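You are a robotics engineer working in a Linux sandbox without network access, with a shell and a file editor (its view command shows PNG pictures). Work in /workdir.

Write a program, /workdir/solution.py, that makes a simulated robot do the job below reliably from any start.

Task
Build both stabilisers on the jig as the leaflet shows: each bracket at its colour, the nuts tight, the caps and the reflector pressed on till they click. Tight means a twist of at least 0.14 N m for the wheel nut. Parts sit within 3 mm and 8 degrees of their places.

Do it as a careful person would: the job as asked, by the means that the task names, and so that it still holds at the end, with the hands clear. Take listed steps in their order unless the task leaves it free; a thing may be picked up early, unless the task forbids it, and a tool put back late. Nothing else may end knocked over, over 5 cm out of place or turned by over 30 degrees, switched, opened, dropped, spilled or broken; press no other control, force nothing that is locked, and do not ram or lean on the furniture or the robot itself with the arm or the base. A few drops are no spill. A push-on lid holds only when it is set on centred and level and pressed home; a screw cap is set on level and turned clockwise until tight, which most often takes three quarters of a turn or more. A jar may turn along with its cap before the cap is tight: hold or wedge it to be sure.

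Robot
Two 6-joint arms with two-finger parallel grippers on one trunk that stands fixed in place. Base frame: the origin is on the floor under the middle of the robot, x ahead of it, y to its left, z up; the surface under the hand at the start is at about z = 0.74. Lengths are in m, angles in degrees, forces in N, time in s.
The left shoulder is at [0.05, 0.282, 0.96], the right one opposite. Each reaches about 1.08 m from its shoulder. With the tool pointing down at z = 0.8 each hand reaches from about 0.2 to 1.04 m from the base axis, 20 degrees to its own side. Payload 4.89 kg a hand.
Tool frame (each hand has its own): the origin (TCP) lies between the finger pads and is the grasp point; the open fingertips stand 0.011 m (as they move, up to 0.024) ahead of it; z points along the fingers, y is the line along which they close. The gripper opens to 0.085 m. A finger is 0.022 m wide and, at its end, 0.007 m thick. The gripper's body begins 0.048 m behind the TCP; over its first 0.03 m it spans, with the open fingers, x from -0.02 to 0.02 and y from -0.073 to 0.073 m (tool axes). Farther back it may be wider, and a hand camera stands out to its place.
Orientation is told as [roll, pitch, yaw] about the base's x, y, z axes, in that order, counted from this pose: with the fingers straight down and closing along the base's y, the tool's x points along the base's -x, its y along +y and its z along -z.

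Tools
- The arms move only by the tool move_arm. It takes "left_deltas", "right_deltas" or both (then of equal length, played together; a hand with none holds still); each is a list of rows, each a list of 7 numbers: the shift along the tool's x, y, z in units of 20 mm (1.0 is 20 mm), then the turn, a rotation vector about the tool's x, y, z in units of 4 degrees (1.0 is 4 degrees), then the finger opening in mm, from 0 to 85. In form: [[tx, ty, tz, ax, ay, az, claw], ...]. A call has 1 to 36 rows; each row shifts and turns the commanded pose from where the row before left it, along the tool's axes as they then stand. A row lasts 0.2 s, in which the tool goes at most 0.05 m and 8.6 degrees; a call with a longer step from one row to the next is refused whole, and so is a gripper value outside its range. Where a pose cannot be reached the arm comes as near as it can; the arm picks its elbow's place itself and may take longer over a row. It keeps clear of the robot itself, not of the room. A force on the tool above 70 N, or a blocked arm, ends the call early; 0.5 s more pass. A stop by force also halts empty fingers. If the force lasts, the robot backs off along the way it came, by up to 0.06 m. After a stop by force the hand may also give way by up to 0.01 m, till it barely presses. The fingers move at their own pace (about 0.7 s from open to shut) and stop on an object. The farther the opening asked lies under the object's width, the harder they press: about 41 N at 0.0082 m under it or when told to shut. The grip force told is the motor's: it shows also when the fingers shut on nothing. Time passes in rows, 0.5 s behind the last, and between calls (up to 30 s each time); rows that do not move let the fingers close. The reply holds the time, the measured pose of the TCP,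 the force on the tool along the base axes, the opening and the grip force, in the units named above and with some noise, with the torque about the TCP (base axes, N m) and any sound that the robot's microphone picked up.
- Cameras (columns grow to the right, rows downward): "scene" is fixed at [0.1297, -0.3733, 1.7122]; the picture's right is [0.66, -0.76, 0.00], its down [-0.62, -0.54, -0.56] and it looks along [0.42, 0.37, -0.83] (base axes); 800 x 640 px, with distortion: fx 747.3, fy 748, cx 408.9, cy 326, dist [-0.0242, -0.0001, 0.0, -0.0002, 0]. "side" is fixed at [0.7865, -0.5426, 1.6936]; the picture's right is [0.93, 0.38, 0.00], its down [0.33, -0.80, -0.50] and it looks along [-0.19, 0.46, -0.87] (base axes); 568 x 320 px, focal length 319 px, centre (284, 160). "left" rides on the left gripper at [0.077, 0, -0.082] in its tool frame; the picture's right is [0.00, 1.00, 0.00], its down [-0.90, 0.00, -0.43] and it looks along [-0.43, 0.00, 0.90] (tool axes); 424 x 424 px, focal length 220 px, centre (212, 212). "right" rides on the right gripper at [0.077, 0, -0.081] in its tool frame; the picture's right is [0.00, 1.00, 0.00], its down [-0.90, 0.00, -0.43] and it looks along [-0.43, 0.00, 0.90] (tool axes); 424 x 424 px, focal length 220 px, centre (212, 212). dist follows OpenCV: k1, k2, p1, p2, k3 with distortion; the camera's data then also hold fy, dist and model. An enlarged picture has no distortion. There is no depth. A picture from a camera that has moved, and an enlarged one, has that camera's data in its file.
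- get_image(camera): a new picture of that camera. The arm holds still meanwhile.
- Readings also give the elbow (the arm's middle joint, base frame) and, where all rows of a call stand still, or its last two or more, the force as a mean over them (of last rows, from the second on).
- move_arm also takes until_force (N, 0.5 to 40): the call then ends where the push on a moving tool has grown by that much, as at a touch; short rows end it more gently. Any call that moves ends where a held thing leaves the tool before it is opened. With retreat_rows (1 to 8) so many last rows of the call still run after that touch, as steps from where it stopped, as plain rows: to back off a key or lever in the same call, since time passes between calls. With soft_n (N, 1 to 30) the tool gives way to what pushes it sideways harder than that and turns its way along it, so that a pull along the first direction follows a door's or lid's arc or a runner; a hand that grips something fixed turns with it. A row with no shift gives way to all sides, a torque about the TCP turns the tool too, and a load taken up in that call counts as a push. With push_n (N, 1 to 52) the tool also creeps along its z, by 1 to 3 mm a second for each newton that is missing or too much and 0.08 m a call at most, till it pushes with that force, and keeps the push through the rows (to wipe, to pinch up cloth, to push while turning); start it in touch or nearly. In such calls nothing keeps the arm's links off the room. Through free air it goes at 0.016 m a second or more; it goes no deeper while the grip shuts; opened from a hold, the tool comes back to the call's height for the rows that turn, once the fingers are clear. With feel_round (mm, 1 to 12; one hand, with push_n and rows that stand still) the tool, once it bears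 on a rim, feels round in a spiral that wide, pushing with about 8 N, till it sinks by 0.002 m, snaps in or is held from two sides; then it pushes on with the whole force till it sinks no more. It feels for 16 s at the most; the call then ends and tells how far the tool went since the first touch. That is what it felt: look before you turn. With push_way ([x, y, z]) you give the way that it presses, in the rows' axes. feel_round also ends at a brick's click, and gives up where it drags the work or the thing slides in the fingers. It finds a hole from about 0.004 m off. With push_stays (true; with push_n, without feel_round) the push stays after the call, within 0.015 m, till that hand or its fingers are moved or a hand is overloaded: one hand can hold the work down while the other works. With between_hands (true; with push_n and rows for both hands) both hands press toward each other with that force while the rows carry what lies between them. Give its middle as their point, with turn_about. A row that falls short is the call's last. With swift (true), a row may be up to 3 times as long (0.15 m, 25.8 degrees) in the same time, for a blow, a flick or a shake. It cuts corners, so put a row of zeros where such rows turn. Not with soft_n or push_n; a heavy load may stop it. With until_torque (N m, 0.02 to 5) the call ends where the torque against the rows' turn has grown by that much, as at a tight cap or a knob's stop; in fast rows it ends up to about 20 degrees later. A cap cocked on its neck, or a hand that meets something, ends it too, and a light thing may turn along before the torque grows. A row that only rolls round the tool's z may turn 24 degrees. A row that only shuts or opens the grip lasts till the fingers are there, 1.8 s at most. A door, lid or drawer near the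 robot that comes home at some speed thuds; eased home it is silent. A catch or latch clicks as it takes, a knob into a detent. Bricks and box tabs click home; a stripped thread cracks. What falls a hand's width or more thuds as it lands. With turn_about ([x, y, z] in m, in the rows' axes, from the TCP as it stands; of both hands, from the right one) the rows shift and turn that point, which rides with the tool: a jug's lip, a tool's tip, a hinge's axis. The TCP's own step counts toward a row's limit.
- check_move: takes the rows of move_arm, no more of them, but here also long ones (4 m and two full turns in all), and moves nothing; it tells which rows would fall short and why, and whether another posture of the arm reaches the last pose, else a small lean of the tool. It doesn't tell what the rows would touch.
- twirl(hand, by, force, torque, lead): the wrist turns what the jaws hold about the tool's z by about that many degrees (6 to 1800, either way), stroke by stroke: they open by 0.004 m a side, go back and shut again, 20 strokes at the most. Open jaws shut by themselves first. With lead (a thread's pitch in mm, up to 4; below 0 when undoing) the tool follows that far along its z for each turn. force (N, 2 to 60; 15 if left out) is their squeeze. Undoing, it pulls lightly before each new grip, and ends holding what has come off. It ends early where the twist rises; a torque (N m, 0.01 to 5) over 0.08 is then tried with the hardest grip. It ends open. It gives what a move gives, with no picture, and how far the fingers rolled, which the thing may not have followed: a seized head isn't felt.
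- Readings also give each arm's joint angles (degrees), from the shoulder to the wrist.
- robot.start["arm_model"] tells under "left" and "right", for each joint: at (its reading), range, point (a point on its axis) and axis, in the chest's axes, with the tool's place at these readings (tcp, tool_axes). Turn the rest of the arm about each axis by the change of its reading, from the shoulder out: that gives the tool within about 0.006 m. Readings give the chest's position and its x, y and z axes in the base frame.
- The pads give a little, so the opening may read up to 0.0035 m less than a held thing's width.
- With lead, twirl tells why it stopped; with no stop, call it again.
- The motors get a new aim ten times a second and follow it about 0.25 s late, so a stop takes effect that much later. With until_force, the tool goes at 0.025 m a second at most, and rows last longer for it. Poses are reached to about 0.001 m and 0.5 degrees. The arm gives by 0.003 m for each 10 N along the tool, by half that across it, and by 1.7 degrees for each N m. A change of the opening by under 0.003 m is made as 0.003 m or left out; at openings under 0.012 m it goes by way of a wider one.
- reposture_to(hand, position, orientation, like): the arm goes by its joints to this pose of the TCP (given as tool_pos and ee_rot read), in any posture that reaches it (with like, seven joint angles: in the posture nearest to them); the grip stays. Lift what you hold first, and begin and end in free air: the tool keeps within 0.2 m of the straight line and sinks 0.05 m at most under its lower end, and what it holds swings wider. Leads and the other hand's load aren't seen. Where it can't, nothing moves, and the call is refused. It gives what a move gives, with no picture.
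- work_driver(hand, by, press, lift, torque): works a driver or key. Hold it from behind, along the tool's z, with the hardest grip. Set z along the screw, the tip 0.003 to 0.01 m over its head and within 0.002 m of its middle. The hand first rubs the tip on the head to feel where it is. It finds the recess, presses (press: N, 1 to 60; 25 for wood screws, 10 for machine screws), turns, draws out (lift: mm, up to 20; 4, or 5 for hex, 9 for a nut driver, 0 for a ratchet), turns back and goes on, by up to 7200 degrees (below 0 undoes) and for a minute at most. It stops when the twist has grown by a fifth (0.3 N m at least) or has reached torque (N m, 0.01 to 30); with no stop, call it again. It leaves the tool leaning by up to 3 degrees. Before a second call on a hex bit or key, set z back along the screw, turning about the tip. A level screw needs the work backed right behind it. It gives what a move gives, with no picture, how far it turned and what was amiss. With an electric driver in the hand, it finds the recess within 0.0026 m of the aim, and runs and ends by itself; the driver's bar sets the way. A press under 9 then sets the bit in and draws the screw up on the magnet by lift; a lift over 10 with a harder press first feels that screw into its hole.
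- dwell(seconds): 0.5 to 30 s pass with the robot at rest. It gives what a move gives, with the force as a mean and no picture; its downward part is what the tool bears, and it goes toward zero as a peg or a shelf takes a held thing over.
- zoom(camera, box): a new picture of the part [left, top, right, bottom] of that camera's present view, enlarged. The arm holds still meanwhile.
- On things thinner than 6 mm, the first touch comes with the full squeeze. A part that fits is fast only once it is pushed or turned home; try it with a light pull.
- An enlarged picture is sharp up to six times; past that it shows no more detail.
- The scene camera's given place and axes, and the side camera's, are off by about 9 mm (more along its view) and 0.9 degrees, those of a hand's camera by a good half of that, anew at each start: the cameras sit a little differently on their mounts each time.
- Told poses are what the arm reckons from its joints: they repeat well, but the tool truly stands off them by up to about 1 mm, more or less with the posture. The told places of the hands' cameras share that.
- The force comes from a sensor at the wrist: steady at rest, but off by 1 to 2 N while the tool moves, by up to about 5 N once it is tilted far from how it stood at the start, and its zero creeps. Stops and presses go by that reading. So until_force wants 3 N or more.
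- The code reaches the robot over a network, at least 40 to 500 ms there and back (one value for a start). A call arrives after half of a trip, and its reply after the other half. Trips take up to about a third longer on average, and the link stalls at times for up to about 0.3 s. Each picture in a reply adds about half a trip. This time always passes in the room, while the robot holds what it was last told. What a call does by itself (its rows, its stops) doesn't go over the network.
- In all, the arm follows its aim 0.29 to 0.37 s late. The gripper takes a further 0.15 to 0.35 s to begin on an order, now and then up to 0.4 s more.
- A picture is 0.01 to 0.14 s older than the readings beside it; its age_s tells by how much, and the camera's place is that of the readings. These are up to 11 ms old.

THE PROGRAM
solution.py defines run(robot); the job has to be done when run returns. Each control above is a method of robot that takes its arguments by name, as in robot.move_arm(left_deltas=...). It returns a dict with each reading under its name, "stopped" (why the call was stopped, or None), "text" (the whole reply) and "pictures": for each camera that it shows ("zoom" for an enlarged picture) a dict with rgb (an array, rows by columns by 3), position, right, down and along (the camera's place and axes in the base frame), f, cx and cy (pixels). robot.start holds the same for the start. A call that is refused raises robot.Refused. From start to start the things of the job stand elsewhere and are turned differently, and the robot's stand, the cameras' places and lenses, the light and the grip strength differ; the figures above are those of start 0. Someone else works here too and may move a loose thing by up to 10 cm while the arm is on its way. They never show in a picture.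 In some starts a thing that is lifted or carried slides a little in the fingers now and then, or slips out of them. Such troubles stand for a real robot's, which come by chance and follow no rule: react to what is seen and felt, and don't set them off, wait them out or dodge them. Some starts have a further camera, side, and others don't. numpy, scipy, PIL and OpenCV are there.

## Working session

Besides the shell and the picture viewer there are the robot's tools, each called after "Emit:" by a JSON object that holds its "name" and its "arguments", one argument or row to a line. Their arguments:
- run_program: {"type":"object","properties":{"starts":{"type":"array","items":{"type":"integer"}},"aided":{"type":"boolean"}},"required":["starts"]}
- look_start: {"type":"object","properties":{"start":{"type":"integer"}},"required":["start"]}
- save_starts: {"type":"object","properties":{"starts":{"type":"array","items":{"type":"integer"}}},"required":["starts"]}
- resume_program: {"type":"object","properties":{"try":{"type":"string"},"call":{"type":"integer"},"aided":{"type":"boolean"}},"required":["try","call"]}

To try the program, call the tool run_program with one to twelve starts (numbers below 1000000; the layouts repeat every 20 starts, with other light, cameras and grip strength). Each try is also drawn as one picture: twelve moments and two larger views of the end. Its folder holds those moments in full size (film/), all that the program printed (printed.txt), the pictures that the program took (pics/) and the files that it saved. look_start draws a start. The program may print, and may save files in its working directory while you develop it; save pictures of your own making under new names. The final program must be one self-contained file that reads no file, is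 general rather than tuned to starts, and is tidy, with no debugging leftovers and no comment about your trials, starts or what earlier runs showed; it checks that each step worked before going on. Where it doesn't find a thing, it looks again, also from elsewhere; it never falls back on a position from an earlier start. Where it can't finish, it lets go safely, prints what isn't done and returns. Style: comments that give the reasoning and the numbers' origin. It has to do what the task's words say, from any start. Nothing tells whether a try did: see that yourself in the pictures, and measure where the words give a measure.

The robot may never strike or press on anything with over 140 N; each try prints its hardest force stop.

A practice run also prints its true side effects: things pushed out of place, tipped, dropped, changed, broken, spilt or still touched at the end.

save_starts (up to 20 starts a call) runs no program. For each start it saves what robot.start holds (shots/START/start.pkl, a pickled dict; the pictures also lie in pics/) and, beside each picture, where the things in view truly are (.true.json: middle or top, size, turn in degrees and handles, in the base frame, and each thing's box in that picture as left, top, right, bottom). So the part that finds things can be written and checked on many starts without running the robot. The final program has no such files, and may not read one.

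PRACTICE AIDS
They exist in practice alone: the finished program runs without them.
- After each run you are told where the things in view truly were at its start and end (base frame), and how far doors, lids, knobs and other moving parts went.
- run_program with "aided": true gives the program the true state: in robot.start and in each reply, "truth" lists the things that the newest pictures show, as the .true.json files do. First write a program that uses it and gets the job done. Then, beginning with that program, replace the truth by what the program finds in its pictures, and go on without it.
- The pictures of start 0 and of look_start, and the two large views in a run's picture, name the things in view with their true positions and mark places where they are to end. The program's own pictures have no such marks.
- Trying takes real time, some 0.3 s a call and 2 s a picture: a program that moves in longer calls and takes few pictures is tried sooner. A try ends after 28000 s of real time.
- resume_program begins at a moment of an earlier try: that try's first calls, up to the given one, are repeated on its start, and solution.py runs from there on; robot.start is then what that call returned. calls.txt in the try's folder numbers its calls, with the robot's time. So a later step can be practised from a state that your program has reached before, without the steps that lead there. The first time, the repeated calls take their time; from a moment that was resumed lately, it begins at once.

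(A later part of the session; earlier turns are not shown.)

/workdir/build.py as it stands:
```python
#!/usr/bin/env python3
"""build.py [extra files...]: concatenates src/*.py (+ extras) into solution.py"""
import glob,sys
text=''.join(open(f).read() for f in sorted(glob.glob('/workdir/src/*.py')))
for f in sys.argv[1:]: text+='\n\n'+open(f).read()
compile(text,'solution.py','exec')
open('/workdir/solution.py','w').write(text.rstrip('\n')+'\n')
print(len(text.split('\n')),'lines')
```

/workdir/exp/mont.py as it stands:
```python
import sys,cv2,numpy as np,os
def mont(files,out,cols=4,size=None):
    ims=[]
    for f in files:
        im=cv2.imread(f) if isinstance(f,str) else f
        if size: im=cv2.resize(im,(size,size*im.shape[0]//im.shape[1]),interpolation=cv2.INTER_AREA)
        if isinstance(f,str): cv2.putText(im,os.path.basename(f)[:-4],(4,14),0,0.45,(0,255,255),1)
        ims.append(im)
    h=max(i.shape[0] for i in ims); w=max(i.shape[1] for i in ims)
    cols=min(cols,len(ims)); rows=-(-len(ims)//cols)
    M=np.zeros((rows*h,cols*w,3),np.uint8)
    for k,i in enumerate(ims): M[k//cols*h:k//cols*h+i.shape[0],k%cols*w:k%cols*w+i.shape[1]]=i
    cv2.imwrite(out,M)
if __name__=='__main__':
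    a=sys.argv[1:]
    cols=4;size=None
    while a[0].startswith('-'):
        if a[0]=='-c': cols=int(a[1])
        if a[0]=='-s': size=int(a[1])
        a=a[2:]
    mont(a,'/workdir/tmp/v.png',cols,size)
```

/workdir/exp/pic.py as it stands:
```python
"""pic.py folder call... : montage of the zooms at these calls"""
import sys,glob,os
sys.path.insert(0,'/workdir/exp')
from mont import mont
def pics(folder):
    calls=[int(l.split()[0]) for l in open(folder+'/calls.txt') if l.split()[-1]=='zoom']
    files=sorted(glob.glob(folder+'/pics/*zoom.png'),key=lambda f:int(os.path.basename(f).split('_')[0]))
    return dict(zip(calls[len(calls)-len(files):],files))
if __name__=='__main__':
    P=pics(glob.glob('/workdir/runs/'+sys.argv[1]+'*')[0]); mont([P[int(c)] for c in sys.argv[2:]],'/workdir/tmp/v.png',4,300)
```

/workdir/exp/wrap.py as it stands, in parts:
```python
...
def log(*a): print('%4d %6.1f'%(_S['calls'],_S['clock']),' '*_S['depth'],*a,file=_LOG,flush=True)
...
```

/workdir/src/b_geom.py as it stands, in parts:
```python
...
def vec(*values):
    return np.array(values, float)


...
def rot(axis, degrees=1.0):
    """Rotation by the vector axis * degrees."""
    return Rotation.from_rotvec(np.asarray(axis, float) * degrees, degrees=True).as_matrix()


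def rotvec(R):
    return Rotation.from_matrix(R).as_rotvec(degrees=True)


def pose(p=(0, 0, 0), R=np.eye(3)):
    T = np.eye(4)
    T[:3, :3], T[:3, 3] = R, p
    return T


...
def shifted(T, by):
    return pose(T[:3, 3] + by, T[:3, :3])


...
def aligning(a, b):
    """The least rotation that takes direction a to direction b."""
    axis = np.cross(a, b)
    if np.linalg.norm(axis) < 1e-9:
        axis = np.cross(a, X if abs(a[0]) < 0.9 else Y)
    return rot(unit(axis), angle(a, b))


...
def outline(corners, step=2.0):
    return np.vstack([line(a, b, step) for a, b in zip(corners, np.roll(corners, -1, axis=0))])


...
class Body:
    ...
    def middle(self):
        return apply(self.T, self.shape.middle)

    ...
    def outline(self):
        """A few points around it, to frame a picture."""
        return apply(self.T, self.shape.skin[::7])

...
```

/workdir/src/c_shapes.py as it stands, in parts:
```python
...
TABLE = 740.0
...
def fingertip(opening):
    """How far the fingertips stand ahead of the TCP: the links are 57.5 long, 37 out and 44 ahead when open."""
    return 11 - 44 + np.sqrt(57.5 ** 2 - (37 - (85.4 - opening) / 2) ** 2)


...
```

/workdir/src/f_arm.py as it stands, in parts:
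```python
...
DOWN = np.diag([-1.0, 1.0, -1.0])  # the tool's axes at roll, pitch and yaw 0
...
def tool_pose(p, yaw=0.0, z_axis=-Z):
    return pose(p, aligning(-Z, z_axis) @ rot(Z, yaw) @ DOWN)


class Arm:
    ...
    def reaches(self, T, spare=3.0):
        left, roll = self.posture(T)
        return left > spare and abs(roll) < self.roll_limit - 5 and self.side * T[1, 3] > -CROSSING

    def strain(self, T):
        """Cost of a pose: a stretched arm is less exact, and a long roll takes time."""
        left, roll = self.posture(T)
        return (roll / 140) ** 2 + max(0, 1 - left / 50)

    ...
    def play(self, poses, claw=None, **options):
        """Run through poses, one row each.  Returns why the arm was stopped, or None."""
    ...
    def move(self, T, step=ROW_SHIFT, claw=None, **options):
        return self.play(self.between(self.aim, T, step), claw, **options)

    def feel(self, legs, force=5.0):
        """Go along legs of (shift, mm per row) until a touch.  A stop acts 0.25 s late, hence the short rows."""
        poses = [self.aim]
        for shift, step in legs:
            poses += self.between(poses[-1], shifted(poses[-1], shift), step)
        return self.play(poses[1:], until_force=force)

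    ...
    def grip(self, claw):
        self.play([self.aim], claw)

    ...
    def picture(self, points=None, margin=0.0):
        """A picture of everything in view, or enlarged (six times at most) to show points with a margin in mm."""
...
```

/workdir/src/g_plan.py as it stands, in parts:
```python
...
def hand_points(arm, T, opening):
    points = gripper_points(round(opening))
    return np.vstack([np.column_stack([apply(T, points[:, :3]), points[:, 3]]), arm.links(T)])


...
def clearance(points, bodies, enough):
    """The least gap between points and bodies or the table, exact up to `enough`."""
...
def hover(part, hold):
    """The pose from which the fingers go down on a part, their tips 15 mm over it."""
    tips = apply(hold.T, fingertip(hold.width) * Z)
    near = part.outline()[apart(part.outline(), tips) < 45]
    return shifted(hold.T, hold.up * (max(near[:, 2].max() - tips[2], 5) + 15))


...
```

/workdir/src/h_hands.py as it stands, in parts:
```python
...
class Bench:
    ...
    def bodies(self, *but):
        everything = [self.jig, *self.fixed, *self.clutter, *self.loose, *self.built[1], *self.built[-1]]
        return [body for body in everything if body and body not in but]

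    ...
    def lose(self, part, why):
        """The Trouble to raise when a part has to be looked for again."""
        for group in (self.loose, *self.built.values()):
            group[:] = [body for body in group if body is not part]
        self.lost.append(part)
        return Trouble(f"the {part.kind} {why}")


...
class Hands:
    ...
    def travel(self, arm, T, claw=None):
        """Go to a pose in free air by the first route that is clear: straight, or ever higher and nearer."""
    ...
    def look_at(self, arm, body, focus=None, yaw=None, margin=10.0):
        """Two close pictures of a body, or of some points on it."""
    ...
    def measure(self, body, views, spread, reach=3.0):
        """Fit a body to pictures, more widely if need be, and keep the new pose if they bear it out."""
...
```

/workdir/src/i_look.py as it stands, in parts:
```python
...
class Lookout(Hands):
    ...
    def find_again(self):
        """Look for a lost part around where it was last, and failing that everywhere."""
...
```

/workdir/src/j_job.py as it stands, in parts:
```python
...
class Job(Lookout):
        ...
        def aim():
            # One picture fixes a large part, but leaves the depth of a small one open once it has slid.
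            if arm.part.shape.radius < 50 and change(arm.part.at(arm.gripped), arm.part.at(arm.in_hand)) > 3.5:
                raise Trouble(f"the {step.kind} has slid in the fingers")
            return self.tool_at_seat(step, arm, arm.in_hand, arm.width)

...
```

```bash
cd /workdir && for s in 10 11 14 15 17; do echo "--- $s"; grep -E "TROUBLE|found|set down|put aside|held thing|limit" runs/024_start$s/log.txt | cut -c1-130 | head -24; tail -1 runs/024_start$s/log.txt; done; sed -n 621p runs/024_start4/calls.txt; grep "passed its" runs/024_start4/log.txt | cut -c200-600
```

```text
--- 10
 426  691.6    > move_arm {'until_force': 15} | stopped in row the held thing left the tool; the ['stopped in row 9 (right hand): 
 426  691.6  !! TROUBLE the wheel slipped out of the fingers
 436  702.0  found wheel [ 799.65 -353.59  740.15] ax[-0. -0.] s0.73
 662 1404.4    > move_arm {} | stopped in row the held thing left the tool; the ['stopped in row 5 (right hand): the held thing le
 662 1404.4  !! TROUBLE the reflector slipped out of the fingers
 674 1417.0  found reflector [ 600.16 -319.62  749.87] ax[ 1.06 26.61] s0.66
 723 1546.2  == end, to do 0  [cp 723] cpu 225 real 1974
--- 11
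 663 1602.8  == end, to do 0  [cp 663] cpu 112 real 1808
--- 14
 232  343.3  !! TROUBLE the spacer didn't come between the fingers
 243  363.5  found spacer [ 559.83 -247.03  739.76] ax[-0. -0.] s0.58
 517  896.6    > move_arm {} | stopped in row the held thing left the tool; the ['stopped in row 1 (right hand): the held thing le
 519  899.6  !! TROUBLE the washer didn't come between the fingers
 529  912.2  found washer [ 617.52 -308.95  757.1 ] ax[ 0. -0.] s0.78
 723 1567.3  == end, to do 0  [cp 723] cpu 105 real 1806
--- 15
 371  498.4  put aside bush [ 529.39 -293.19  747.73] ax[-15.58  89.5 ] s0.67
 381  510.6  set down bush
 395  528.5  found bush [ 585.12 -126.38  739.88] ax[-0. -0.] s0.59
 699 1261.7  == end, to do 0  [cp 699] cpu 100 real 1647
--- 17
 701 1361.1  == end, to do 0  [cp 701] cpu 103 real 1706
621 947.2 s move_arm
(the readings are from after the stop); the commanded pose is now the measured one'] [404.8 140.8 766.4] F [-1.6, 0.1, 4.8] M [0.06, -0.09, 0.04] 0.0159 -9.7
```

```bash
cd /workdir && awk '$1>=528 && $1<=562' runs/024_start13/log.txt | cut -c1-330; echo; awk '$1>=509 && $1<=540' runs/024_start14/log.txt | cut -c1-330; echo; awk '$1>=224 && $1<=232' runs/024_start14/log.txt | cut -c1-230; echo;  awk '$1>=290 && $1<=298' runs/024_start0/log.txt | cut -c1-230; head -5 runs/024_start13/calls.txt; ls runs/024_start13 | grep -v cp_
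```

```text
 528  842.8  measure bolt [694.59  15.02 788.42] ax[-0.24  0.07] s0.72 yaw 61.2 moved [0.07 0.06 0.27] 
 532  847.9  measure washer [391.74  36.61 757.42] ax[-2.52  0.37] s0.70 moved [-0.45 -0.54 -0.63] 
 532  847.9  pick washer left cost 0.41 open 38 [391.86  37.62 779.98] tilt 3 posture [195.72   1.31]
 536  856.2    > move_arm {} | stopped in row the held thing left the tool; the ['stopped in row 1 (left hand): the held thing left the tool; the commanded pose is now the measured one'] [391.5  37.9 783.3] F [-0.2, 0.5, 0.9] M [-0.11, 0.01, 0.04] 0.0197 1.1
 538  858.7  !! TROUBLE the washer didn't come between the fingers
 538  858.7  == move: washer 1 lost ['washer']  [cp 538] cpu 131 real 869
 538  858.7  find again washer [391.74  36.61 757.42] ax[-2.52  0.37] s0.70
 548  867.2  found washer [389.98  33.05 763.31] ax[0. 0.] s0.86
 548  867.2  == move: washer 1  [cp 548] cpu 132 real 876
 552  872.5  measure bolt [694.83  14.97 788.71] ax[-0.34 -0.21] s0.79 yaw 61.2 moved [ 0.25 -0.05  0.29] 
 556  876.8  measure washer [388.53  31.52 757.91] ax[-0.92 -2.93] s0.68 moved [-1.45 -1.52 -5.4 ] 
 556  876.8  pick washer left cost 0.50 open 38 [387.35  31.95 780.58] tilt 3 posture [192.73 -41.14]
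 562  886.4  !! TROUBLE the washer didn't come between the fingers
 562  886.4  == move: washer 1 lost ['washer']  [cp 562] cpu 135 real 894
 562  886.4  find again washer [388.53  31.52 757.91] ax[-0.92 -2.93] s0.68

 509  882.4  measure bolt [ 795.34 -185.38  788.7 ] ax[0.1  0.25] s0.76 yaw -60.3 moved [0.13 0.18 0.03] 
 513  887.7  measure washer [ 617.93 -305.7   757.76] ax[-2.64 -0.09] s0.67 moved [ 0.04 -0.07 -0.42] 
 513  887.7  pick washer right cost 0.41 open 38 [ 617.89 -304.66  780.15] tilt 3 posture [269.6    0.69]
 517  896.6    > move_arm {} | stopped in row the held thing left the tool; the ['stopped in row 1 (right hand): the held thing left the tool; the commanded pose is now the measured one'] [ 618.2 -303.9  783.3] F [0.4, 0.6, 1.1] M [-0.05, 0.02, -0.01] 0.0196 -0.5
 519  899.6  !! TROUBLE the washer didn't come between the fingers
 519  899.6  == move: washer -1 lost ['washer']  [cp 519] cpu 92 real 829
 519  899.6  find again washer [ 617.93 -305.7   757.76] ax[-2.64 -0.09] s0.67
 529  912.2  found washer [ 617.52 -308.95  757.1 ] ax[ 0. -0.] s0.78
 529  912.2  == move: washer -1  [cp 529] cpu 92 real 836
 533  917.8  measure bolt [ 795.04 -185.45  788.77] ax[0.1  0.26] s0.75 yaw -60.3 moved [-0.3  -0.07  0.07] 
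 537  923.7  measure washer [ 617.25 -309.13  757.  ] ax[-1.26  0.86] s0.76 moved [-0.27 -0.18 -0.1 ] 
 537  923.7  pick washer right cost 0.50 open 38 [ 617.57 -308.63  779.44] tilt 2 posture [271.28 -43.32]

 226  326.6  measure spacer [ 521.98 -191.79  739.04] ax[-0.83 -0.96] s0.48 moved [-0.25  0.28 -0.95] 
 226  326.6  pick spacer left cost 1.16 open 30 [ 521.47 -191.36  766.29] tilt 1 posture [166.59   5.17]
 232  343.3  !! TROUBLE the spacer didn't come between the fingers
 232  343.3  == move: spacer 1 lost ['spacer']  [cp 232] cpu 47 real 383
 232  343.3  find again spacer [ 521.98 -191.79  740.22] ax[-0.83 -0.96] s0.48

 292  410.6  measure spacer [409.42 318.32 750.92] ax[19.77 95.35] s0.47 moved [-0.76  0.7   0.91] 
 292  410.6  pick spacer right cost 2.53 open 30 [403.33 319.6  768.55] tilt 30 posture [130.84 -73.51]
 298  419.4  !! TROUBLE the spacer didn't come between the fingers
 298  419.4  == move: spacer -1 lost ['spacer']  [cp 298] cpu 49 real 448
 298  419.4  find again spacer [409.42 318.32 751.24] ax[19.77 95.35] s0.47
1 1.6 s move_arm
2 2.5 s move_arm
3 2.7 s zoom
4 2.9 s zoom
5 3.6 s zoom
calls.txt
film
film.png
log.txt
pics
printed.txt
solution.py
start.pkl
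```

```bash
cd /workdir && sed -n 224,234p runs/024_start14/calls.txt | tr '\n' ';'; echo; sed -n 530,538p runs/024_start13/calls.txt| tr '\n' ';'; cat > tmp/m.py <<'E'
import sys; sys.path.insert(0,'/workdir/exp')
from pic import pics
from mont import mont
f=[]
for run,cs in (('024_start14',(224,226,228)),('024_start0',(294,)),('024_start13',(530,532,534,554))):
    P=pics('/workdir/runs/'+run); f+=[P[c] for c in cs]
mont(f,'/workdir/tmp/v.png',4,300)
E
python3 tmp/m.py
```

```text
224 324.9 s zoom;225 326.6 s move_arm;226 326.9 s zoom;227 335.2 s move_arm;228 335.5 s zoom;229 338.4 s move_arm;230 340.1 s move_arm;231 341.8 s move_arm;232 343.3 s move_arm;233 348.8 s move_arm;234 353.7 s move_arm;
530 846.5 s zoom;531 847.9 s move_arm;532 848.1 s zoom;533 851.4 s move_arm;534 851.5 s zoom;535 853.9 s move_arm;536 856.2 s move_arm;537 857.6 s move_arm;538 858.7 s move_arm;
```

View /workdir/tmp/v.png

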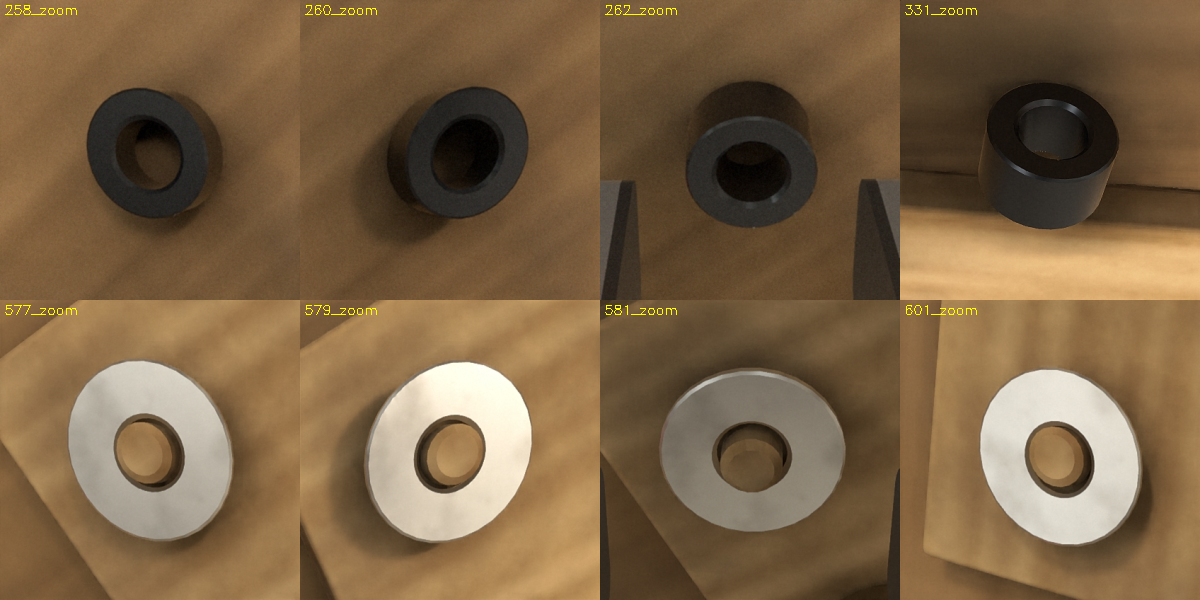

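```bash
cd /workdir && ls runs/024_start13 | grep cp_ | sed 's/cp_//;s/.pkl//' | sort -n | tr '\n' ' ' ; cat > tmp/x.py <<'E'
def resumed(job):
    def grasp(self, part, plan):
        arm, hold, above = plan.arm, plan.hold, hover(part, plan.hold)
        self.travel(arm, above, claw=plan.opening)
        def show(t): log(t,'T',arm.T[:3,3],'tilt',rotvec(aligning(-Z,arm.T[:3,2]))[:2],'open %.1f sq %.1f'%(arm.opening,arm.squeeze),'F',arm.force,arm.reply['stopped'])
        show('above'); log('hold',hold.T[:3,3],'up',hold.up)
        arm.feel([(hold.T[:3, 3] - above[:3, 3] + 4 * hold.up, 5), (-4 * hold.up, 1.3)]); show('down')
        arm.picture(part.outline(), 14)
        for c in (33,30,27,24,19):
            arm.grip(c); show('grip %d'%c); arm.picture(part.outline(), 14)
        raise SystemExit
    Job.grasp=grasp
E
echo '["/workdir/runs/024_start13",523]' > tmp/resume.json; python3 build.py exp/wrap.py tmp/x.py
```

```text
0 104 120 124 135 150 161 176 190 205 216 231 241 255 269 284 298 313 325 340 356 371 382 397 409 424 438 453 454 456 466 480 494 509 523 538 548 562 572 586 587 589 600 610 620 630 640 649 660 670 680 690 705 716 731 742 753 2127 lines
```

Emit:
{"name": "resume_program", "arguments": {
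  "try": "024_start13",
  "call": 523
}}

```text
start 13: the program ran to its end; ended at 861 s after 22 calls; force stops 0; side effects: sb outer1 is still touched; picture: runs/025_start13/film.png
truly, at the start (base frame, m): wheel bolt middle [0.444, 0.035, 0.785], turned -92.0 degrees; green-banded bracket middle [0.619, 0.198, 0.77], turned -162.0 degrees; thick spacer middle [0.571, -0.119, 0.754], turned -135.0 degrees; wheel washer middle [0.446, 0.135, 0.759], turned -92.0 degrees; brass bush middle [0.598, 0.358, 0.755], turned 60.0 degrees; stabiliser wheel middle [0.783, 0.249, 0.755], turned -61.0 degrees; wheel washer middle [0.392, 0.037, 0.759], turned -92.0 degrees; wheel bolt middle [0.566, -0.25, 0.785], turned -90.0 degrees; red-banded bracket middle [0.629, -0.195, 0.754], turned -91.0 degrees; thick spacer middle [0.643, -0.093, 0.754], turned 30.0 degrees; wheel washer middle [0.566, -0.35, 0.759], turned -90.0 degrees; brass bush middle [0.74, -0.21, 0.755], turned 144.0 degrees; stabiliser wheel middle [0.803, -0.406, 0.755], turned 161.0 degrees; wheel washer middle [0.514, -0.25, 0.759], turned -90.0 degrees; wheel nut middle [0.393, 0.087, 0.763], turned -92.0 degrees; hub cap middle [0.368, 0.227, 0.759], turned -19.0 degrees
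truly, at the end (base frame, m): wheel bolt middle [0.694, 0.015, 0.824], turned -89.0 degrees; green-banded bracket middle [0.624, 0.015, 0.778], turned -90.0 degrees; thick spacer middle [0.695, 0.015, 0.806], turned -152.0 degrees; wheel washer middle [0.694, 0.015, 0.813], turned -90.0 degrees; brass bush middle [0.695, 0.015, 0.829], turned 39.0 degrees; stabiliser wheel middle [0.695, 0.016, 0.829], turned -76.0 degrees; wheel washer middle [0.391, 0.037, 0.759], turned -92.0 degrees; wheel bolt middle [0.694, -0.134, 0.824], turned -90.0 degrees; red-banded bracket middle [0.624, -0.135, 0.778], turned -90.0 degrees; thick spacer middle [0.694, -0.134, 0.806], turned -57.0 degrees; wheel washer middle [0.694, -0.135, 0.813], turned -75.0 degrees; brass bush middle [0.694, -0.134, 0.829], turned 146.0 degrees; stabiliser wheel middle [0.694, -0.134, 0.829], turned -169.0 degrees; wheel washer middle [0.514, -0.25, 0.759], turned -90.0 degrees; wheel nut middle [0.393, 0.087, 0.763], turned -92.0 degrees; hub cap middle [0.368, 0.227, 0.759], turned -19.0 degrees
CRASH
```

```bash
cd /workdir && head -16 runs/025_start13/log.txt | cut -c1-200; python3 exp/mont.py -c 3 -s 350 $(ls runs/025_start13/pics/*zoom.png | tail -6)
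```

```text
 523    0.0  == move: washer 1  [cp 523] cpu 1 real 506
 528  842.7  measure bolt [694.74  15.12 788.86] ax[-0.3  -0.05] s0.77 yaw 61.2 moved [0.23 0.16 0.7 ] 
 532  847.7  measure washer [391.81  36.5  757.13] ax[-2.15  0.25] s0.76 moved [-0.38 -0.64 -0.91] 
 533  850.8  above T [391.6  37.3 800.4] tilt [-2.18  0.27] open 37.7 sq 0.0 F [0.1 0.  0. ] None
 533  850.8  hold [391.88  37.37 779.69] up [0.02 0.03 1.  ]
 534  853.1  down T [391.2  37.3 780. ] tilt [-2.04  0.31] open 37.7 sq 0.1 F [0.2 0.2 0. ] None
 536  854.4  grip 33 T [391.2  37.3 780.1] tilt [-2.04  0.31] open 32.6 sq 0.0 F [0.2 0.4 0. ] None
 538  856.2  grip 30 T [391.2  37.3 780.1] tilt [-2.04  0.31] open 29.6 sq 0.0 F [0.2 0.3 0.1] None
 540  858.0  grip 27 T [391.2  37.3 780. ] tilt [-2.04  0.31] open 27.9 sq 4.7 F [ 0.3  0.4 -0.3] None
 542  859.3  grip 24 T [391.1  37.3 780.1] tilt [-2.04  0.31] open 27.9 sq 20.5 F [0.1 0.1 0.1] None
 544  860.9  grip 19 T [391.1  37.3 780.1] tilt [-2.04  0.31] open 27.9 sq 56.5 F [0.3 0.4 0.1] None
 545  860.9  Traceback (most recent call last):
  File "solution.py", line 2110, in run
    job.work(); job.withdraw(); _save(job,'end, to do %d'%len(job.to_do())); print('TO DO',len(job.to_do()))
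    ~~~~~~~~^^
  File "solution.py", line 2010, in work
```

View /workdir/tmp/v.png

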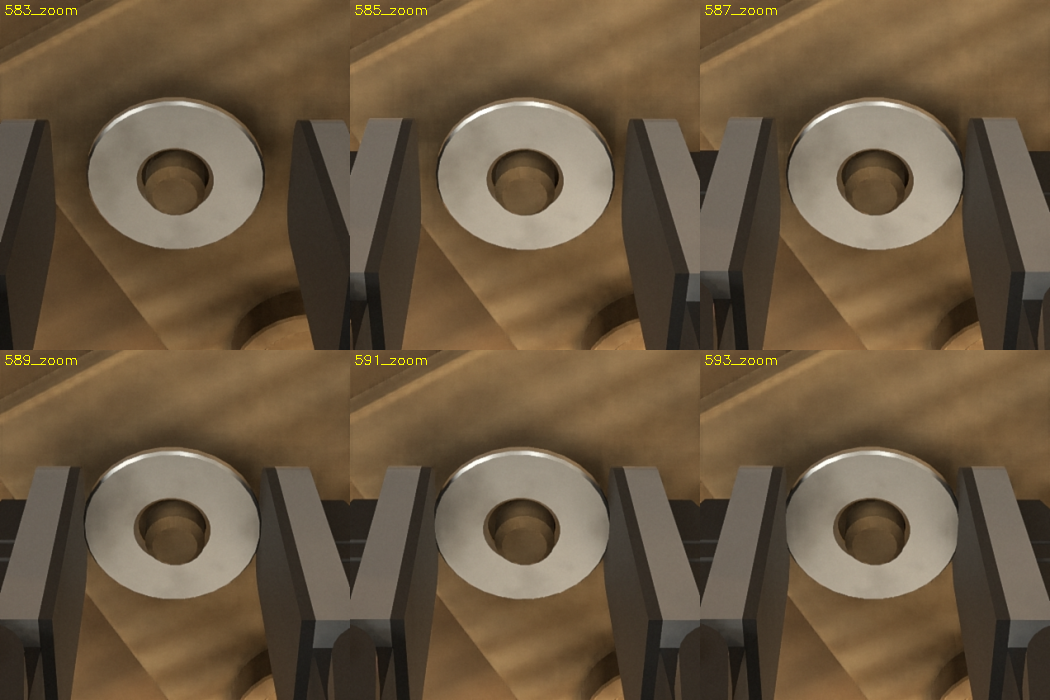

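```bash
cd /workdir && cat > tmp/x.py <<'E'
def resumed(job):
    arm=job.arms[1]; part=[b for b in job.bench.loose if b.kind=='washer' and b.T[2,3]<745 and b.T[1,3]>120][0]
    def show(t): log(t,'T',arm.T[:3,3],'open %.1f sq %.1f'%(arm.opening,arm.squeeze),'F',arm.force,(arm.reply['stopped'] or '')[:60])
    for gap,steps,pitch in [(0,(31,27,24),0),(0.5,(31,27,24),0),(1.0,(31,27,24),0),(0,(24,),0),(0.5,(24,),0),(0,(30,25),0),(0,(30,25,20),0),(0,(30,25),15),(0.5,(30,25),30),(0,(26,23),0),(0.5,(19,),0)]:
        views=job.look_at(arm,part,yaw=0); job.measure(part,views,(3,3,1,0.2,0.2,0.2),reach=4.0)
        log('=== gap',gap,'steps',steps,'pitch',pitch)
        z=rot(Y,-pitch)@-Z
        tip=vec(*part.middle[:2],TABLE+ (5 if pitch else 0)*np.sin(np.radians(pitch)))
        T=tool_pose(tip-fingertip(28)*z,0,z)
        if pitch: T=shifted(T, 5*np.cos(np.radians(pitch))*X)
        job.travel(arm,shifted(T,18*Z),claw=35)
        arm.feel([(-13*Z,5),(-9*Z,1.3)],force=4); show('touch')
        if gap: arm.play([shifted(arm.aim,gap*Z)]); show('raised')
        for c in steps:
            arm.grip(c); show('grip %d'%c)
        z0=arm.T[2,3]
        arm.move(shifted(arm.aim,20*Z),5); show('lifted'); arm.picture(shifted(part.T,20*Z)[:3,3][None],26)
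        arm.move(shifted(arm.aim,-19*Z),5); arm.grip(36); arm.move(shifted(arm.aim,30*Z),10)
    raise SystemExit
E
echo '["/workdir/runs/024_start4",585]' > tmp/resume.json; python3 build.py exp/wrap.py tmp/x.py
```

```text
2134 lines
```

Emit:
{"name": "resume_program", "arguments": {
  "try": "024_start4",
  "call": 585
}}

```text
start 4: the program ran to its end; ended at 1078 s after 149 calls; force stops 0; side effects: none; picture: runs/026_start4/film.png
truly, at the start (base frame, m): wheel bolt middle [0.542, 0.249, 0.785], turned -82.0 degrees; green-banded bracket middle [0.678, 0.284, 0.77], turned -175.0 degrees; thick spacer middle [0.784, 0.245, 0.746], turned -12.0 degrees; wheel washer middle [0.529, 0.348, 0.759], turned -82.0 degrees; brass bush middle [0.509, 0.116, 0.755], turned 49.0 degrees; stabiliser wheel middle [0.839, 0.385, 0.755], turned 14.0 degrees; wheel washer middle [0.491, 0.242, 0.759], turned -82.0 degrees; wheel bolt middle [0.611, -0.125, 0.785], turned -97.0 degrees; red-banded bracket middle [0.689, -0.174, 0.77], turned 3.0 degrees; thick spacer middle [0.521, -0.054, 0.746], turned 139.0 degrees; wheel washer middle [0.599, -0.225, 0.759], turned -97.0 degrees; brass bush middle [0.736, -0.314, 0.755], turned -35.0 degrees; stabiliser wheel middle [0.85, -0.3, 0.755], turned -48.0 degrees; wheel washer middle [0.56, -0.119, 0.759], turned -97.0 degrees; wheel nut middle [0.484, 0.291, 0.763], turned -82.0 degrees; hub cap middle [0.58, 0.455, 0.754], turned -99.0 degrees
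truly, at the end (base frame, m): wheel bolt middle [0.746, 0.115, 0.824], turned -90.0 degrees; green-banded bracket middle [0.675, 0.115, 0.778], turned -90.0 degrees; thick spacer middle [0.746, 0.114, 0.806], turned -20.0 degrees; wheel washer middle [0.401, 0.147, 0.741], turned -119.0 degrees; brass bush middle [0.746, 0.114, 0.829], turned 53.0 degrees; stabiliser wheel middle [0.747, 0.114, 0.829], turned -12.0 degrees; wheel washer middle [0.359, 0.047, 0.741], turned -120.0 degrees; wheel bolt middle [0.744, -0.034, 0.824], turned -90.0 degrees; red-banded bracket middle [0.674, -0.035, 0.778], turned -90.0 degrees; thick spacer middle [0.745, -0.034, 0.806], turned 129.0 degrees; wheel washer middle [0.745, -0.035, 0.813], turned -88.0 degrees; brass bush middle [0.744, -0.034, 0.829], turned -34.0 degrees; stabiliser wheel middle [0.745, -0.034, 0.829], turned -31.0 degrees; wheel washer middle [0.745, 0.115, 0.813], turned -75.0 degrees; wheel nut middle [0.459, 0.029, 0.745], turned -120.0 degrees; hub cap middle [0.58, 0.455, 0.754], turned -99.0 degrees
CRASH
```

```bash
cd /workdir && grep -v "> move" runs/026_start4/log.txt | cut -c13-150 | head -80
```

```text
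 measure washer [399.99 148.7  739.33] ax[-0. -0.] s0.67 moved [ 0.37 -0.05 -0.82] 
 === gap 0 steps (31, 27, 24) pitch 0
 touch T [399.5 148.7 763.3] open 35.2 sq 0.0 F [-0.8 -0.3  1.3] stopped in row 10 (left hand): the force on the tool changed
 grip 31 T [399.3 148.7 763.7] open 31.2 sq 0.1 F [-0.7 -0.2  1. ] 
 grip 27 T [399.4 148.7 764.7] open 27.2 sq 0.1 F [-1.8 -0.2  5.9] 
 grip 24 T [400.1 148.8 765.8] open 24.4 sq 0.5 F [-2.3  1.   8.9] 
 lifted T [400.1 148.8 783.3] open 24.4 sq 0.0 F [-0.9 -0.7  0.1] 
 measure washer [400.39 148.17 739.27] ax[-0.01 -0.  ] s0.72 moved [ 0.4  -0.53 -0.06] 
 === gap 0.5 steps (31, 27, 24) pitch 0
 touch T [399.7 147.9 763. ] open 36.4 sq 0.0 F [-0.3  0.   1.5] stopped in row 10 (left hand): the force on the tool changed
 raised T [399.7 147.9 763. ] open 36.4 sq 0.1 F [-0.6  0.   1. ] 
 grip 31 T [399.7 148.  763.5] open 31.2 sq 0.1 F [-1.4 -0.1  0.2] 
 grip 27 T [399.8 148.  764.8] open 27.2 sq 0.1 F [-1.3 -0.9  2.8] 
 grip 24 T [399.9 147.6 765.9] open 24.4 sq 0.2 F [-2.  -0.8  6.1] 
 lifted T [399.7 147.5 783.7] open 24.4 sq 0.1 F [-0.9 -0.1 -0.2] 
 measure washer [400.46 148.48 739.43] ax[-0.01 -0.  ] s0.70 moved [0.07 0.31 0.16] 
 === gap 1.0 steps (31, 27, 24) pitch 0
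 touch T [400.5 148.6 763.3] open 32.4 sq 0.0 F [-1.1  0.5  2.4] stopped in row 10 (left hand): the force on the tool changed
 raised T [400.4 148.6 763.3] open 35.6 sq 0.0 F [-0.1  0.1  0.5] 
 grip 31 T [400.4 148.5 764.5] open 31.6 sq 0.0 F [-0.1 -0.6  0.5] 
 grip 27 T [400.4 148.5 764.5] open 27.6 sq 0.4 F [ 0.2 -0.7  0.4] 
 grip 24 T [400.6 148.1 765.7] open 24.8 sq 0.9 F [-2.   0.7  5.7] 
 lifted T [400.2 148.6 783.8] open 24.4 sq 0.0 F [-0.8 -0.6  0.1] 
 measure washer [400.38 148.4  739.34] ax[-0.01 -0.01] s0.71 moved [-0.08 -0.09 -0.09] 
 === gap 0 steps (24,) pitch 0
 touch T [401.1 149.4 763.2] open 36.4 sq 0.1 F [-0.7 -0.3  0.1] stopped in row 10 (left hand): the force on the tool changed
 grip 24 T [400.9 149.2 765.8] open 24.4 sq 0.1 F [-1.9 -0.6  7.4] 
 lifted T [401.  149.1 782.8] open 24.4 sq 0.1 F [-1.2 -0.4 -0.2] 
 measure washer [400.45 149.05 739.59] ax[-0.01 -0.01] s0.69 moved [0.07 0.66 0.25] 
 === gap 0.5 steps (24,) pitch 0
 touch T [400.4 149.2 763. ] open 36.4 sq 0.1 F [-0.6 -0.5  0.8] stopped in row 10 (left hand): the force on the tool changed
 raised T [400.4 149.2 763. ] open 36.4 sq 0.1 F [-0.6 -0.1  0.6] 
 grip 24 T [400.5 148.9 765.8] open 23.6 sq 0.5 F [-2.   0.5  5.9] 
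 lifted T [400.3 148.8 783.4] open 23.6 sq 0.0 F [-0.4 -0.3 -0.2] 
 measure washer [400.48 146.56 739.13] ax[-0.02 -0.01] s0.72 moved [ 0.03 -2.49 -0.46] 
 === gap 0 steps (30, 25) pitch 0
 touch T [400.2 146.7 762.9] open 36.4 sq 0.0 F [-0.3 -0.8  1. ] stopped in row 10 (left hand): the force on the tool changed
 grip 30 T [400.2 146.8 763.4] open 30.4 sq 0.5 F [-1.4 -0.2  2.2] 
 grip 25 T [400.4 146.7 765.5] open 25.6 sq 0.8 F [-1.9 -0.3  7.6] 
 lifted T [400.1 146.9 783. ] open 25.2 sq 0.0 F [0.  0.3 0.3] 
 measure washer [400.46 147.02 739.23] ax[-0.02 -0.01] s0.71 moved [-0.02  0.46  0.1 ] 
 === gap 0 steps (30, 25, 20) pitch 0
 touch T [400.5 146.9 763. ] open 36.4 sq 0.0 F [ 0.1 -0.2  0.5] stopped in row 10 (left hand): the force on the tool changed
 grip 30 T [400.4 146.9 763.5] open 30.4 sq 0.3 F [-0.6 -0.1  1.6] 
 grip 25 T [401.3 146.9 765.8] open 24.8 sq 0.3 F [-2.3  0.1  8. ] 
 grip 20 T [401.1 147.6 766.1] open 20.4 sq 0.3 F [-1.2  1.4  8.3] 
 lifted T [400.7 147.5 782.9] open 20.4 sq 0.0 F [-0.3  0.2  0.3] 
 measure washer [401.03 149.15 739.67] ax[-0.03 -0.01] s0.71 moved [0.57 2.14 0.44] 
 === gap 0 steps (30, 25) pitch 15
 touch T [399.9 148.3 765.3] open 36.4 sq 0.1 F [ 0.   0.1 -0.1] stopped in row 8 (left hand): the force on the tool changed 
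 grip 30 T [399.8 148.4 765.8] open 30.4 sq 0.5 F [-1.   0.5  1. ] 
 grip 25 T [399.5 148.6 766.2] open 25.6 sq 1.2 F [-0.9  0.8  3.4] 
 lifted T [399.1 148.6 784.7] open 25.2 sq 0.1 F [-0.9  0.4 -0.7] 
 measure washer [401.46 148.35 739.5 ] ax[-0.03 -0.01] s0.71 moved [ 0.43 -0.8  -0.17] 
 === gap 0.5 steps (30, 25) pitch 30
 touch T [393.8 148.7 765.5] open 36.0 sq 0.1 F [-0.3  0.3 -1.3] stopped in row 8 (left hand): the force on the tool changed 
 raised T [393.8 148.7 765.5] open 36.0 sq 0.0 F [-0.3  0.4 -1.8] 
 grip 30 T [393.8 148.8 766. ] open 30.0 sq 0.0 F [-0.5 -0.2 -0.6] 
 grip 25 T [393.7 148.8 766.3] open 25.2 sq 0.3 F [-0.7  1.4 -1. ] 
 lifted T [394.  148.6 786. ] open 25.2 sq 0.1 F [ 0.6  0.8 -1.9] 
 measure washer [401.81 148.54 739.36] ax[-0.04 -0.  ] s0.69 moved [ 0.35  0.19 -0.15] 
 === gap 0 steps (26, 23) pitch 0
 touch T [402.  148.3 763.1] open 36.0 sq 0.0 F [-0.6 -0.4  0.6] stopped in row 10 (left hand): the force on the tool changed
 grip 26 T [402.4 148.2 765.4] open 26.0 sq 0.7 F [-2.3 -0.5  6.7] 
 grip 23 T [402.2 148.7 765.8] open 23.2 sq 0.9 F [-1.8  0.4  7.9] 
 lifted T [402.  148.5 783.2] open 23.2 sq 0.0 F [-0.9 -0.8 -0.5] 
 measure washer [401.69 146.69 739.5 ] ax[-0.04 -0.  ] s0.71 moved [-0.12 -1.85  0.14] 
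 === gap 0.5 steps (19,) pitch 0
 touch T [401.7 147.1 763.2] open 36.0 sq 0.0 F [-1.3 -0.3  0.4] stopped in row 10 (left hand): the force on the tool changed
 raised T [401.7 147.2 763.7] open 35.2 sq 0.0 F [-1.4 -0.3  0.6] 
 grip 19 T [401.9 146.8 766.2] open 18.8 sq 0.1 F [-2.  -1.   7.6] 
 lifted T [401.7 147.  783.7] open 19.2 sq 0.0 F [-0.9  0.1 -0.8] 
 Traceback (most recent call last):
tion.py", line 2109, in run
med' in globals(): resumed(job)
                   ~~~~~~~^^^^^
tion.py", line 2133, in resumed
stemExit
```

```bash
cd /workdir
cat > tmp/x.py <<'E'
def resumed(job):
    arm=job.arms[1]; part=[b for b in job.bench.loose if b.kind=='washer' and b.T[2,3]<745 and b.T[1,3]>120][0]
    def show(t): log(t,'T',arm.T[:3,3],'open %.1f sq %.1f'%(arm.opening,arm.squeeze),'F',arm.force,(arm.reply['stopped'] or '')[:60])
    for gap,steps,pitch in [(0,(28,24,20),30),(0,(28,24,20),45),(0,(28,24,20),20),(0,(28,24,20),55),(0,(28,24,20),10)]:
        views=job.look_at(arm,part,yaw=0); job.measure(part,views,(3,3,1,0.2,0.2,0.2),reach=4.0)
        log('=== gap',gap,'steps',steps,'pitch',pitch)
        z=rot(Y,-pitch)@-Z; p=np.radians(pitch)
        tip=vec(*part.middle[:2],TABLE)+11*vec(np.cos(p),0,np.sin(p))
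        T=tool_pose(tip-fingertip(25)*z,0,z)
        log('clear',clearance(hand_points(arm,shifted(T,1*Z),30),job.bench.bodies(part),5), 'T',T[:3,3])
        job.travel(arm,shifted(T,18*Z),claw=35)
        arm.feel([(-13*Z,5),(-9*Z,1.3)],force=4); show('touch')
        if gap: arm.play([shifted(arm.aim,gap*Z)]); show('raised')
        for c in steps:
            arm.grip(c); show('grip %d'%c)
        z0=arm.T[2,3]; arm.picture(part.T[:3,3][None],26)
        arm.move(shifted(arm.aim,20*Z),5); show('lifted'); arm.picture(shifted(part.T,20*Z)[:3,3][None],26)
        arm.move(shifted(arm.aim,-19*Z),5); arm.grip(36); arm.move(shifted(arm.aim,30*Z),10)
    raise SystemExit
E
python3 build.py exp/wrap.py tmp/x.py
```

```text
2134 lines
```

Emit:
{"name": "resume_program", "arguments": {
  "try": "024_start4",
  "call": 585
}}

```text
start 4: the program ran to its end; ended at 977 s after 75 calls; force stops 0; side effects: none; picture: runs/027_start4/film.png
truly, at the start (base frame, m): wheel bolt middle [0.542, 0.249, 0.785], turned -82.0 degrees; green-banded bracket middle [0.678, 0.284, 0.77], turned -175.0 degrees; thick spacer middle [0.784, 0.245, 0.746], turned -12.0 degrees; wheel washer middle [0.529, 0.348, 0.759], turned -82.0 degrees; brass bush middle [0.509, 0.116, 0.755], turned 49.0 degrees; stabiliser wheel middle [0.839, 0.385, 0.755], turned 14.0 degrees; wheel washer middle [0.491, 0.242, 0.759], turned -82.0 degrees; wheel bolt middle [0.611, -0.125, 0.785], turned -97.0 degrees; red-banded bracket middle [0.689, -0.174, 0.77], turned 3.0 degrees; thick spacer middle [0.521, -0.054, 0.746], turned 139.0 degrees; wheel washer middle [0.599, -0.225, 0.759], turned -97.0 degrees; brass bush middle [0.736, -0.314, 0.755], turned -35.0 degrees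; stabiliser wheel middle [0.85, -0.3, 0.755], turned -48.0 degrees; wheel washer middle [0.56, -0.119, 0.759], turned -97.0 degrees; wheel nut middle [0.484, 0.291, 0.763], turned -82.0 degrees; hub cap middle [0.58, 0.455, 0.754], turned -99.0 degrees
truly, at the end (base frame, m): wheel bolt middle [0.746, 0.115, 0.824], turned -90.0 degrees; green-banded bracket middle [0.675, 0.115, 0.778], turned -90.0 degrees; wheel washer middle [0.412, 0.148, 0.741], turned -106.0 degrees; stabiliser wheel middle [0.747, 0.114, 0.829], turned -12.0 degrees; wheel washer middle [0.359, 0.047, 0.741], turned -120.0 degrees; wheel bolt middle [0.744, -0.034, 0.824], turned -90.0 degrees; red-banded bracket middle [0.674, -0.035, 0.778], turned -90.0 degrees; brass bush middle [0.744, -0.034, 0.829], turned -34.0 degrees; stabiliser wheel middle [0.745, -0.034, 0.829], turned -31.0 degrees; wheel nut middle [0.459, 0.029, 0.745], turned -120.0 degrees; hub cap middle [0.58, 0.455, 0.754], turned -99.0 degrees; wheel nut middle [0.553, -0.168, 0.763], turned -97.0 degrees; hub cap middle [0.503, -0.219, 0.759], turned -111.0 degrees; round reflector middle [0.42, -0.132, 0.749], turned 169.0 degrees; stabiliser parts board middle [0.506, 0.319, 0.752], turned -82.0 degrees; bracket rest middle [0.677, 0.295, 0.764], turned 95.0 degrees
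CRASH
```

```bash
cd /workdir && grep -v "> move" runs/027_start4/log.txt | cut -c13-130 | head -42
```

```text
 measure washer [400.07 148.7  739.68] ax[-0. -0.] s0.68 moved [ 0.45 -0.05 -0.47] 
 === gap 0 steps (28, 24, 20) pitch 30
 clear 1.3061990351045552 T [397.55 148.7  766.37]
 touch T [397.7 149.3 765.5] open 35.2 sq 0.0 F [-0.5  0.1 -1. ] stopped in row 10 (left hand): the force on the tool 
 grip 28 T [397.5 149.1 766.2] open 28.1 sq 0.1 F [-1.3 -0.1 -0.4] 
 grip 24 T [397.6 148.6 767.8] open 22.0 sq 0.1 F [-0.9 -0.4  6.4] 
 grip 20 T [397.5 148.6 768.1] open 18.0 sq 0.6 F [-0.9  1.3  6.3] 
 lifted T [397.7 148.5 781.7] open 21.2 sq 0.1 F [-0.9  0.3 -2.4] stopped in row 4 (left hand): the held thing left th
 measure washer [398.8  146.58 739.86] ax[-0.  0.] s0.70 moved [-1.27 -2.12  0.18] 
 === gap 0 steps (28, 24, 20) pitch 45
 clear 1.2500104652461914 T [389.54 146.58 764.82]
 touch T [389.3 147.1 764.2] open 32.8 sq 0.0 F [-0.2  0.6 -0.1] stopped in row 10 (left hand): the force on the tool 
 grip 28 T [389.  147.1 764.7] open 26.4 sq 1.7 F [-1.   0.9 -0.1] 
 grip 24 T [389.4 147.  764.5] open 27.6 sq 2.3 F [-0.5  0.2 -0.1] stopped in row 1 (left hand): the held thing left t
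 grip 20 T [389.6 147.  764.7] open 20.0 sq 0.0 F [ 0.3  0.2 -2.9] 
 lifted T [389.2 147.  784.6] open 20.0 sq 0.0 F [-0.1  0.5 -2.5] 
 measure washer [398.8  146.58 739.86] ax[-0.  0.] s0.14 moved [0. 0. 0.] FAILED
 === gap 0 steps (28, 24, 20) pitch 20
 clear 1.3322454197326579 T [400.89 146.58 766.41]
 touch T [400.9 146.5 765.3] open 36.0 sq 0.1 F [-1.  -0.6 -0.7] stopped in row 10 (left hand): the force on the tool 
 grip 28 T [400.8 146.5 766. ] open 28.1 sq 0.1 F [-1.1  0.1  0.8] 
 grip 24 T [401.2 146.4 766.3] open 24.0 sq 0.1 F [-1.   0.4  1.9] 
 grip 20 T [400.9 146.4 766.9] open 18.4 sq 1.1 F [-1.1  0.7  2.9] 
 lifted T [400.5 146.7 785.3] open 21.2 sq 0.1 F [-0.5 -0.1 -1.8] 
 measure washer [398.8  146.58 739.86] ax[-0.  0.] s0.13 moved [0. 0. 0.] FAILED
 === gap 0 steps (28, 24, 20) pitch 55
 clear -18.05008113079225 T [385.37 146.58 762.83]
 touch T [390.7 143.1 782. ] open 36.0 sq 0.1 F [-1.2  1.  -3.1] 
 grip 28 T [390.6 143.1 782. ] open 28.1 sq 0.1 F [-0.7  1.4 -3.3] 
 grip 24 T [390.6 143.1 782. ] open 24.0 sq 0.2 F [-0.6  1.1 -3.7] 
 grip 20 T [390.6 143.1 782. ] open 20.0 sq 0.0 F [-0.7  1.7 -3.7] 
 lifted T [390.9 143.4 802.2] open 20.0 sq 0.0 F [-0.5  1.  -3. ] 
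 measure washer [398.8  146.58 739.86] ax[-0.  0.] s0.14 moved [0. 0. 0.] FAILED
 === gap 0 steps (28, 24, 20) pitch 10
 clear 1.3481966954066138 T [405.45 146.58 765.64]
 touch T [405.5 146.7 765.1] open 32.0 sq 0.0 F [-1.4  0.2  0.9] stopped in row 10 (left hand): the force on the tool 
 grip 28 T [405.3 146.7 765.5] open 28.1 sq 0.0 F [-1.3  0.   0.9] 
 grip 24 T [404.9 146.6 766.7] open 19.2 sq 7.3 F [-4.6  1.3 12.4] 
 grip 20 T [405.3 146.1 766.9] open 20.0 sq 0.1 F [-0.6 -1.1  1.2] stopped in row 1 (left hand): the held thing left t
 lifted T [405.2 145.7 786.5] open 20.0 sq 0.1 F [-0.6 -0.8 -0.5] 
 Traceback (most recent call last):
tion.py", line 2109, in run
```

```bash
cd /workdir && cat > tmp/x.py <<'E'
def resumed(job):
    arm=job.arms[1]; part=[b for b in job.bench.loose if b.kind=='washer' and b.T[2,3]<745 and b.T[1,3]>120][0]
    def show(t): log(t,'T',arm.T[:3,3],'open %.1f sq %.1f'%(arm.opening,arm.squeeze),'F',arm.force,(arm.reply['stopped'] or '')[:60])
    for push,steps,pitch in [(0,(30,27,24),-62),(0,(30,27,24),-55),(15,(30,27,24),0),(35,(30,27,24),0),(15,(30,27,24),-45)]:
        views=job.look_at(arm,part,yaw=0)
        if not job.measure(part,views,(3,3,1,0.2,0.2,0.2),reach=4.0):
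            job.bench.lose(part,'x'); job.find_again(); part=job.bench.loose[-1]
            job.measure(part,job.look_at(arm,part,yaw=0),(3,3,1,0.2,0.2,0.2),reach=4.0)
        log('=== push',push,'steps',steps,'pitch',pitch)
        best=None
        for yaw in range(-150,151,15):
            p=np.radians(pitch); R=rot(Z,yaw)@rot(Y,-pitch)@DOWN
            tip=vec(*part.middle[:2],TABLE)+rot(Z,yaw)@(np.sign(p)*11*vec(np.cos(p),0,np.sin(p))+(1.5*X if pitch else 0))
            T=pose(tip-fingertip(28)*R[:,2],R)
            c=clearance(hand_points(arm,shifted(T,6*Z),30),job.bench.bodies(part),5)
            if arm.reaches(T) and c>=5 and (best is None or arm.strain(T)<best[0]): best=arm.strain(T),T,yaw
        T=best[1]; log('yaw',best[2],'T',T[:3,3])
        job.travel(arm,shifted(T,18*Z),claw=35)
        arm.feel([(-13*Z,5),(-9*Z,1.3)],force=4); show('touch')
        for c in steps:
            if push: arm.play([arm.aim]*6,c,push_n=push,push_way=[*map(float, -arm.aim[2, :3])])
            else: arm.grip(c)
            show('grip %d'%c)
        z0=arm.T[2,3]; arm.picture(part.T[:3,3][None],26)
        arm.move(shifted(T,20*Z),3); show('lifted'); arm.picture(shifted(part.T,20*Z)[:3,3][None],26)
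        arm.move(shifted(T,1*Z),5); arm.grip(36); arm.move(shifted(arm.aim,30*Z),10)
    raise SystemExit
E
python3 build.py exp/wrap.py tmp/x.py
```

```text
2142 lines
```

Emit:
{"name": "resume_program", "arguments": {
  "try": "024_start4",
  "call": 585
}}

```text
start 4: the program ran to its end; ended at 1021 s after 117 calls; force stops 0; side effects: none; picture: runs/028_start4/film.png
truly, at the start (base frame, m): wheel bolt middle [0.542, 0.249, 0.785], turned -82.0 degrees; green-banded bracket middle [0.678, 0.284, 0.77], turned -175.0 degrees; thick spacer middle [0.784, 0.245, 0.746], turned -12.0 degrees; wheel washer middle [0.529, 0.348, 0.759], turned -82.0 degrees; brass bush middle [0.509, 0.116, 0.755], turned 49.0 degrees; stabiliser wheel middle [0.839, 0.385, 0.755], turned 14.0 degrees; wheel washer middle [0.491, 0.242, 0.759], turned -82.0 degrees; wheel bolt middle [0.611, -0.125, 0.785], turned -97.0 degrees; red-banded bracket middle [0.689, -0.174, 0.77], turned 3.0 degrees; thick spacer middle [0.521, -0.054, 0.746], turned 139.0 degrees; wheel washer middle [0.599, -0.225, 0.759], turned -97.0 degrees; brass bush middle [0.736, -0.314, 0.755], turned -35.0 degrees; stabiliser wheel middle [0.85, -0.3, 0.755], turned -48.0 degrees; wheel washer middle [0.56, -0.119, 0.759], turned -97.0 degrees; wheel nut middle [0.484, 0.291, 0.763], turned -82.0 degrees; hub cap middle [0.58, 0.455, 0.754], turned -99.0 degrees
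truly, at the end (base frame, m): wheel bolt middle [0.746, 0.115, 0.824], turned -90.0 degrees; green-banded bracket middle [0.675, 0.115, 0.778], turned -90.0 degrees; wheel washer middle [0.463, 0.159, 0.741], turned -168.0 degrees; stabiliser wheel middle [0.747, 0.114, 0.829], turned -12.0 degrees; wheel washer middle [0.359, 0.047, 0.741], turned -120.0 degrees; wheel bolt middle [0.744, -0.034, 0.824], turned -90.0 degrees; red-banded bracket middle [0.674, -0.035, 0.778], turned -90.0 degrees; brass bush middle [0.744, -0.034, 0.829], turned -34.0 degrees; stabiliser wheel middle [0.745, -0.034, 0.829], turned -31.0 degrees; wheel nut middle [0.459, 0.029, 0.745], turned -120.0 degrees; hub cap middle [0.58, 0.455, 0.754], turned -99.0 degrees; wheel nut middle [0.553, -0.168, 0.763], turned -97.0 degrees; hub cap middle [0.503, -0.219, 0.759], turned -111.0 degrees; round reflector middle [0.42, -0.132, 0.749], turned 169.0 degrees; stabiliser parts board middle [0.506, 0.319, 0.752], turned -82.0 degrees; bracket rest middle [0.677, 0.295, 0.764], turned 95.0 degrees
CRASH
```

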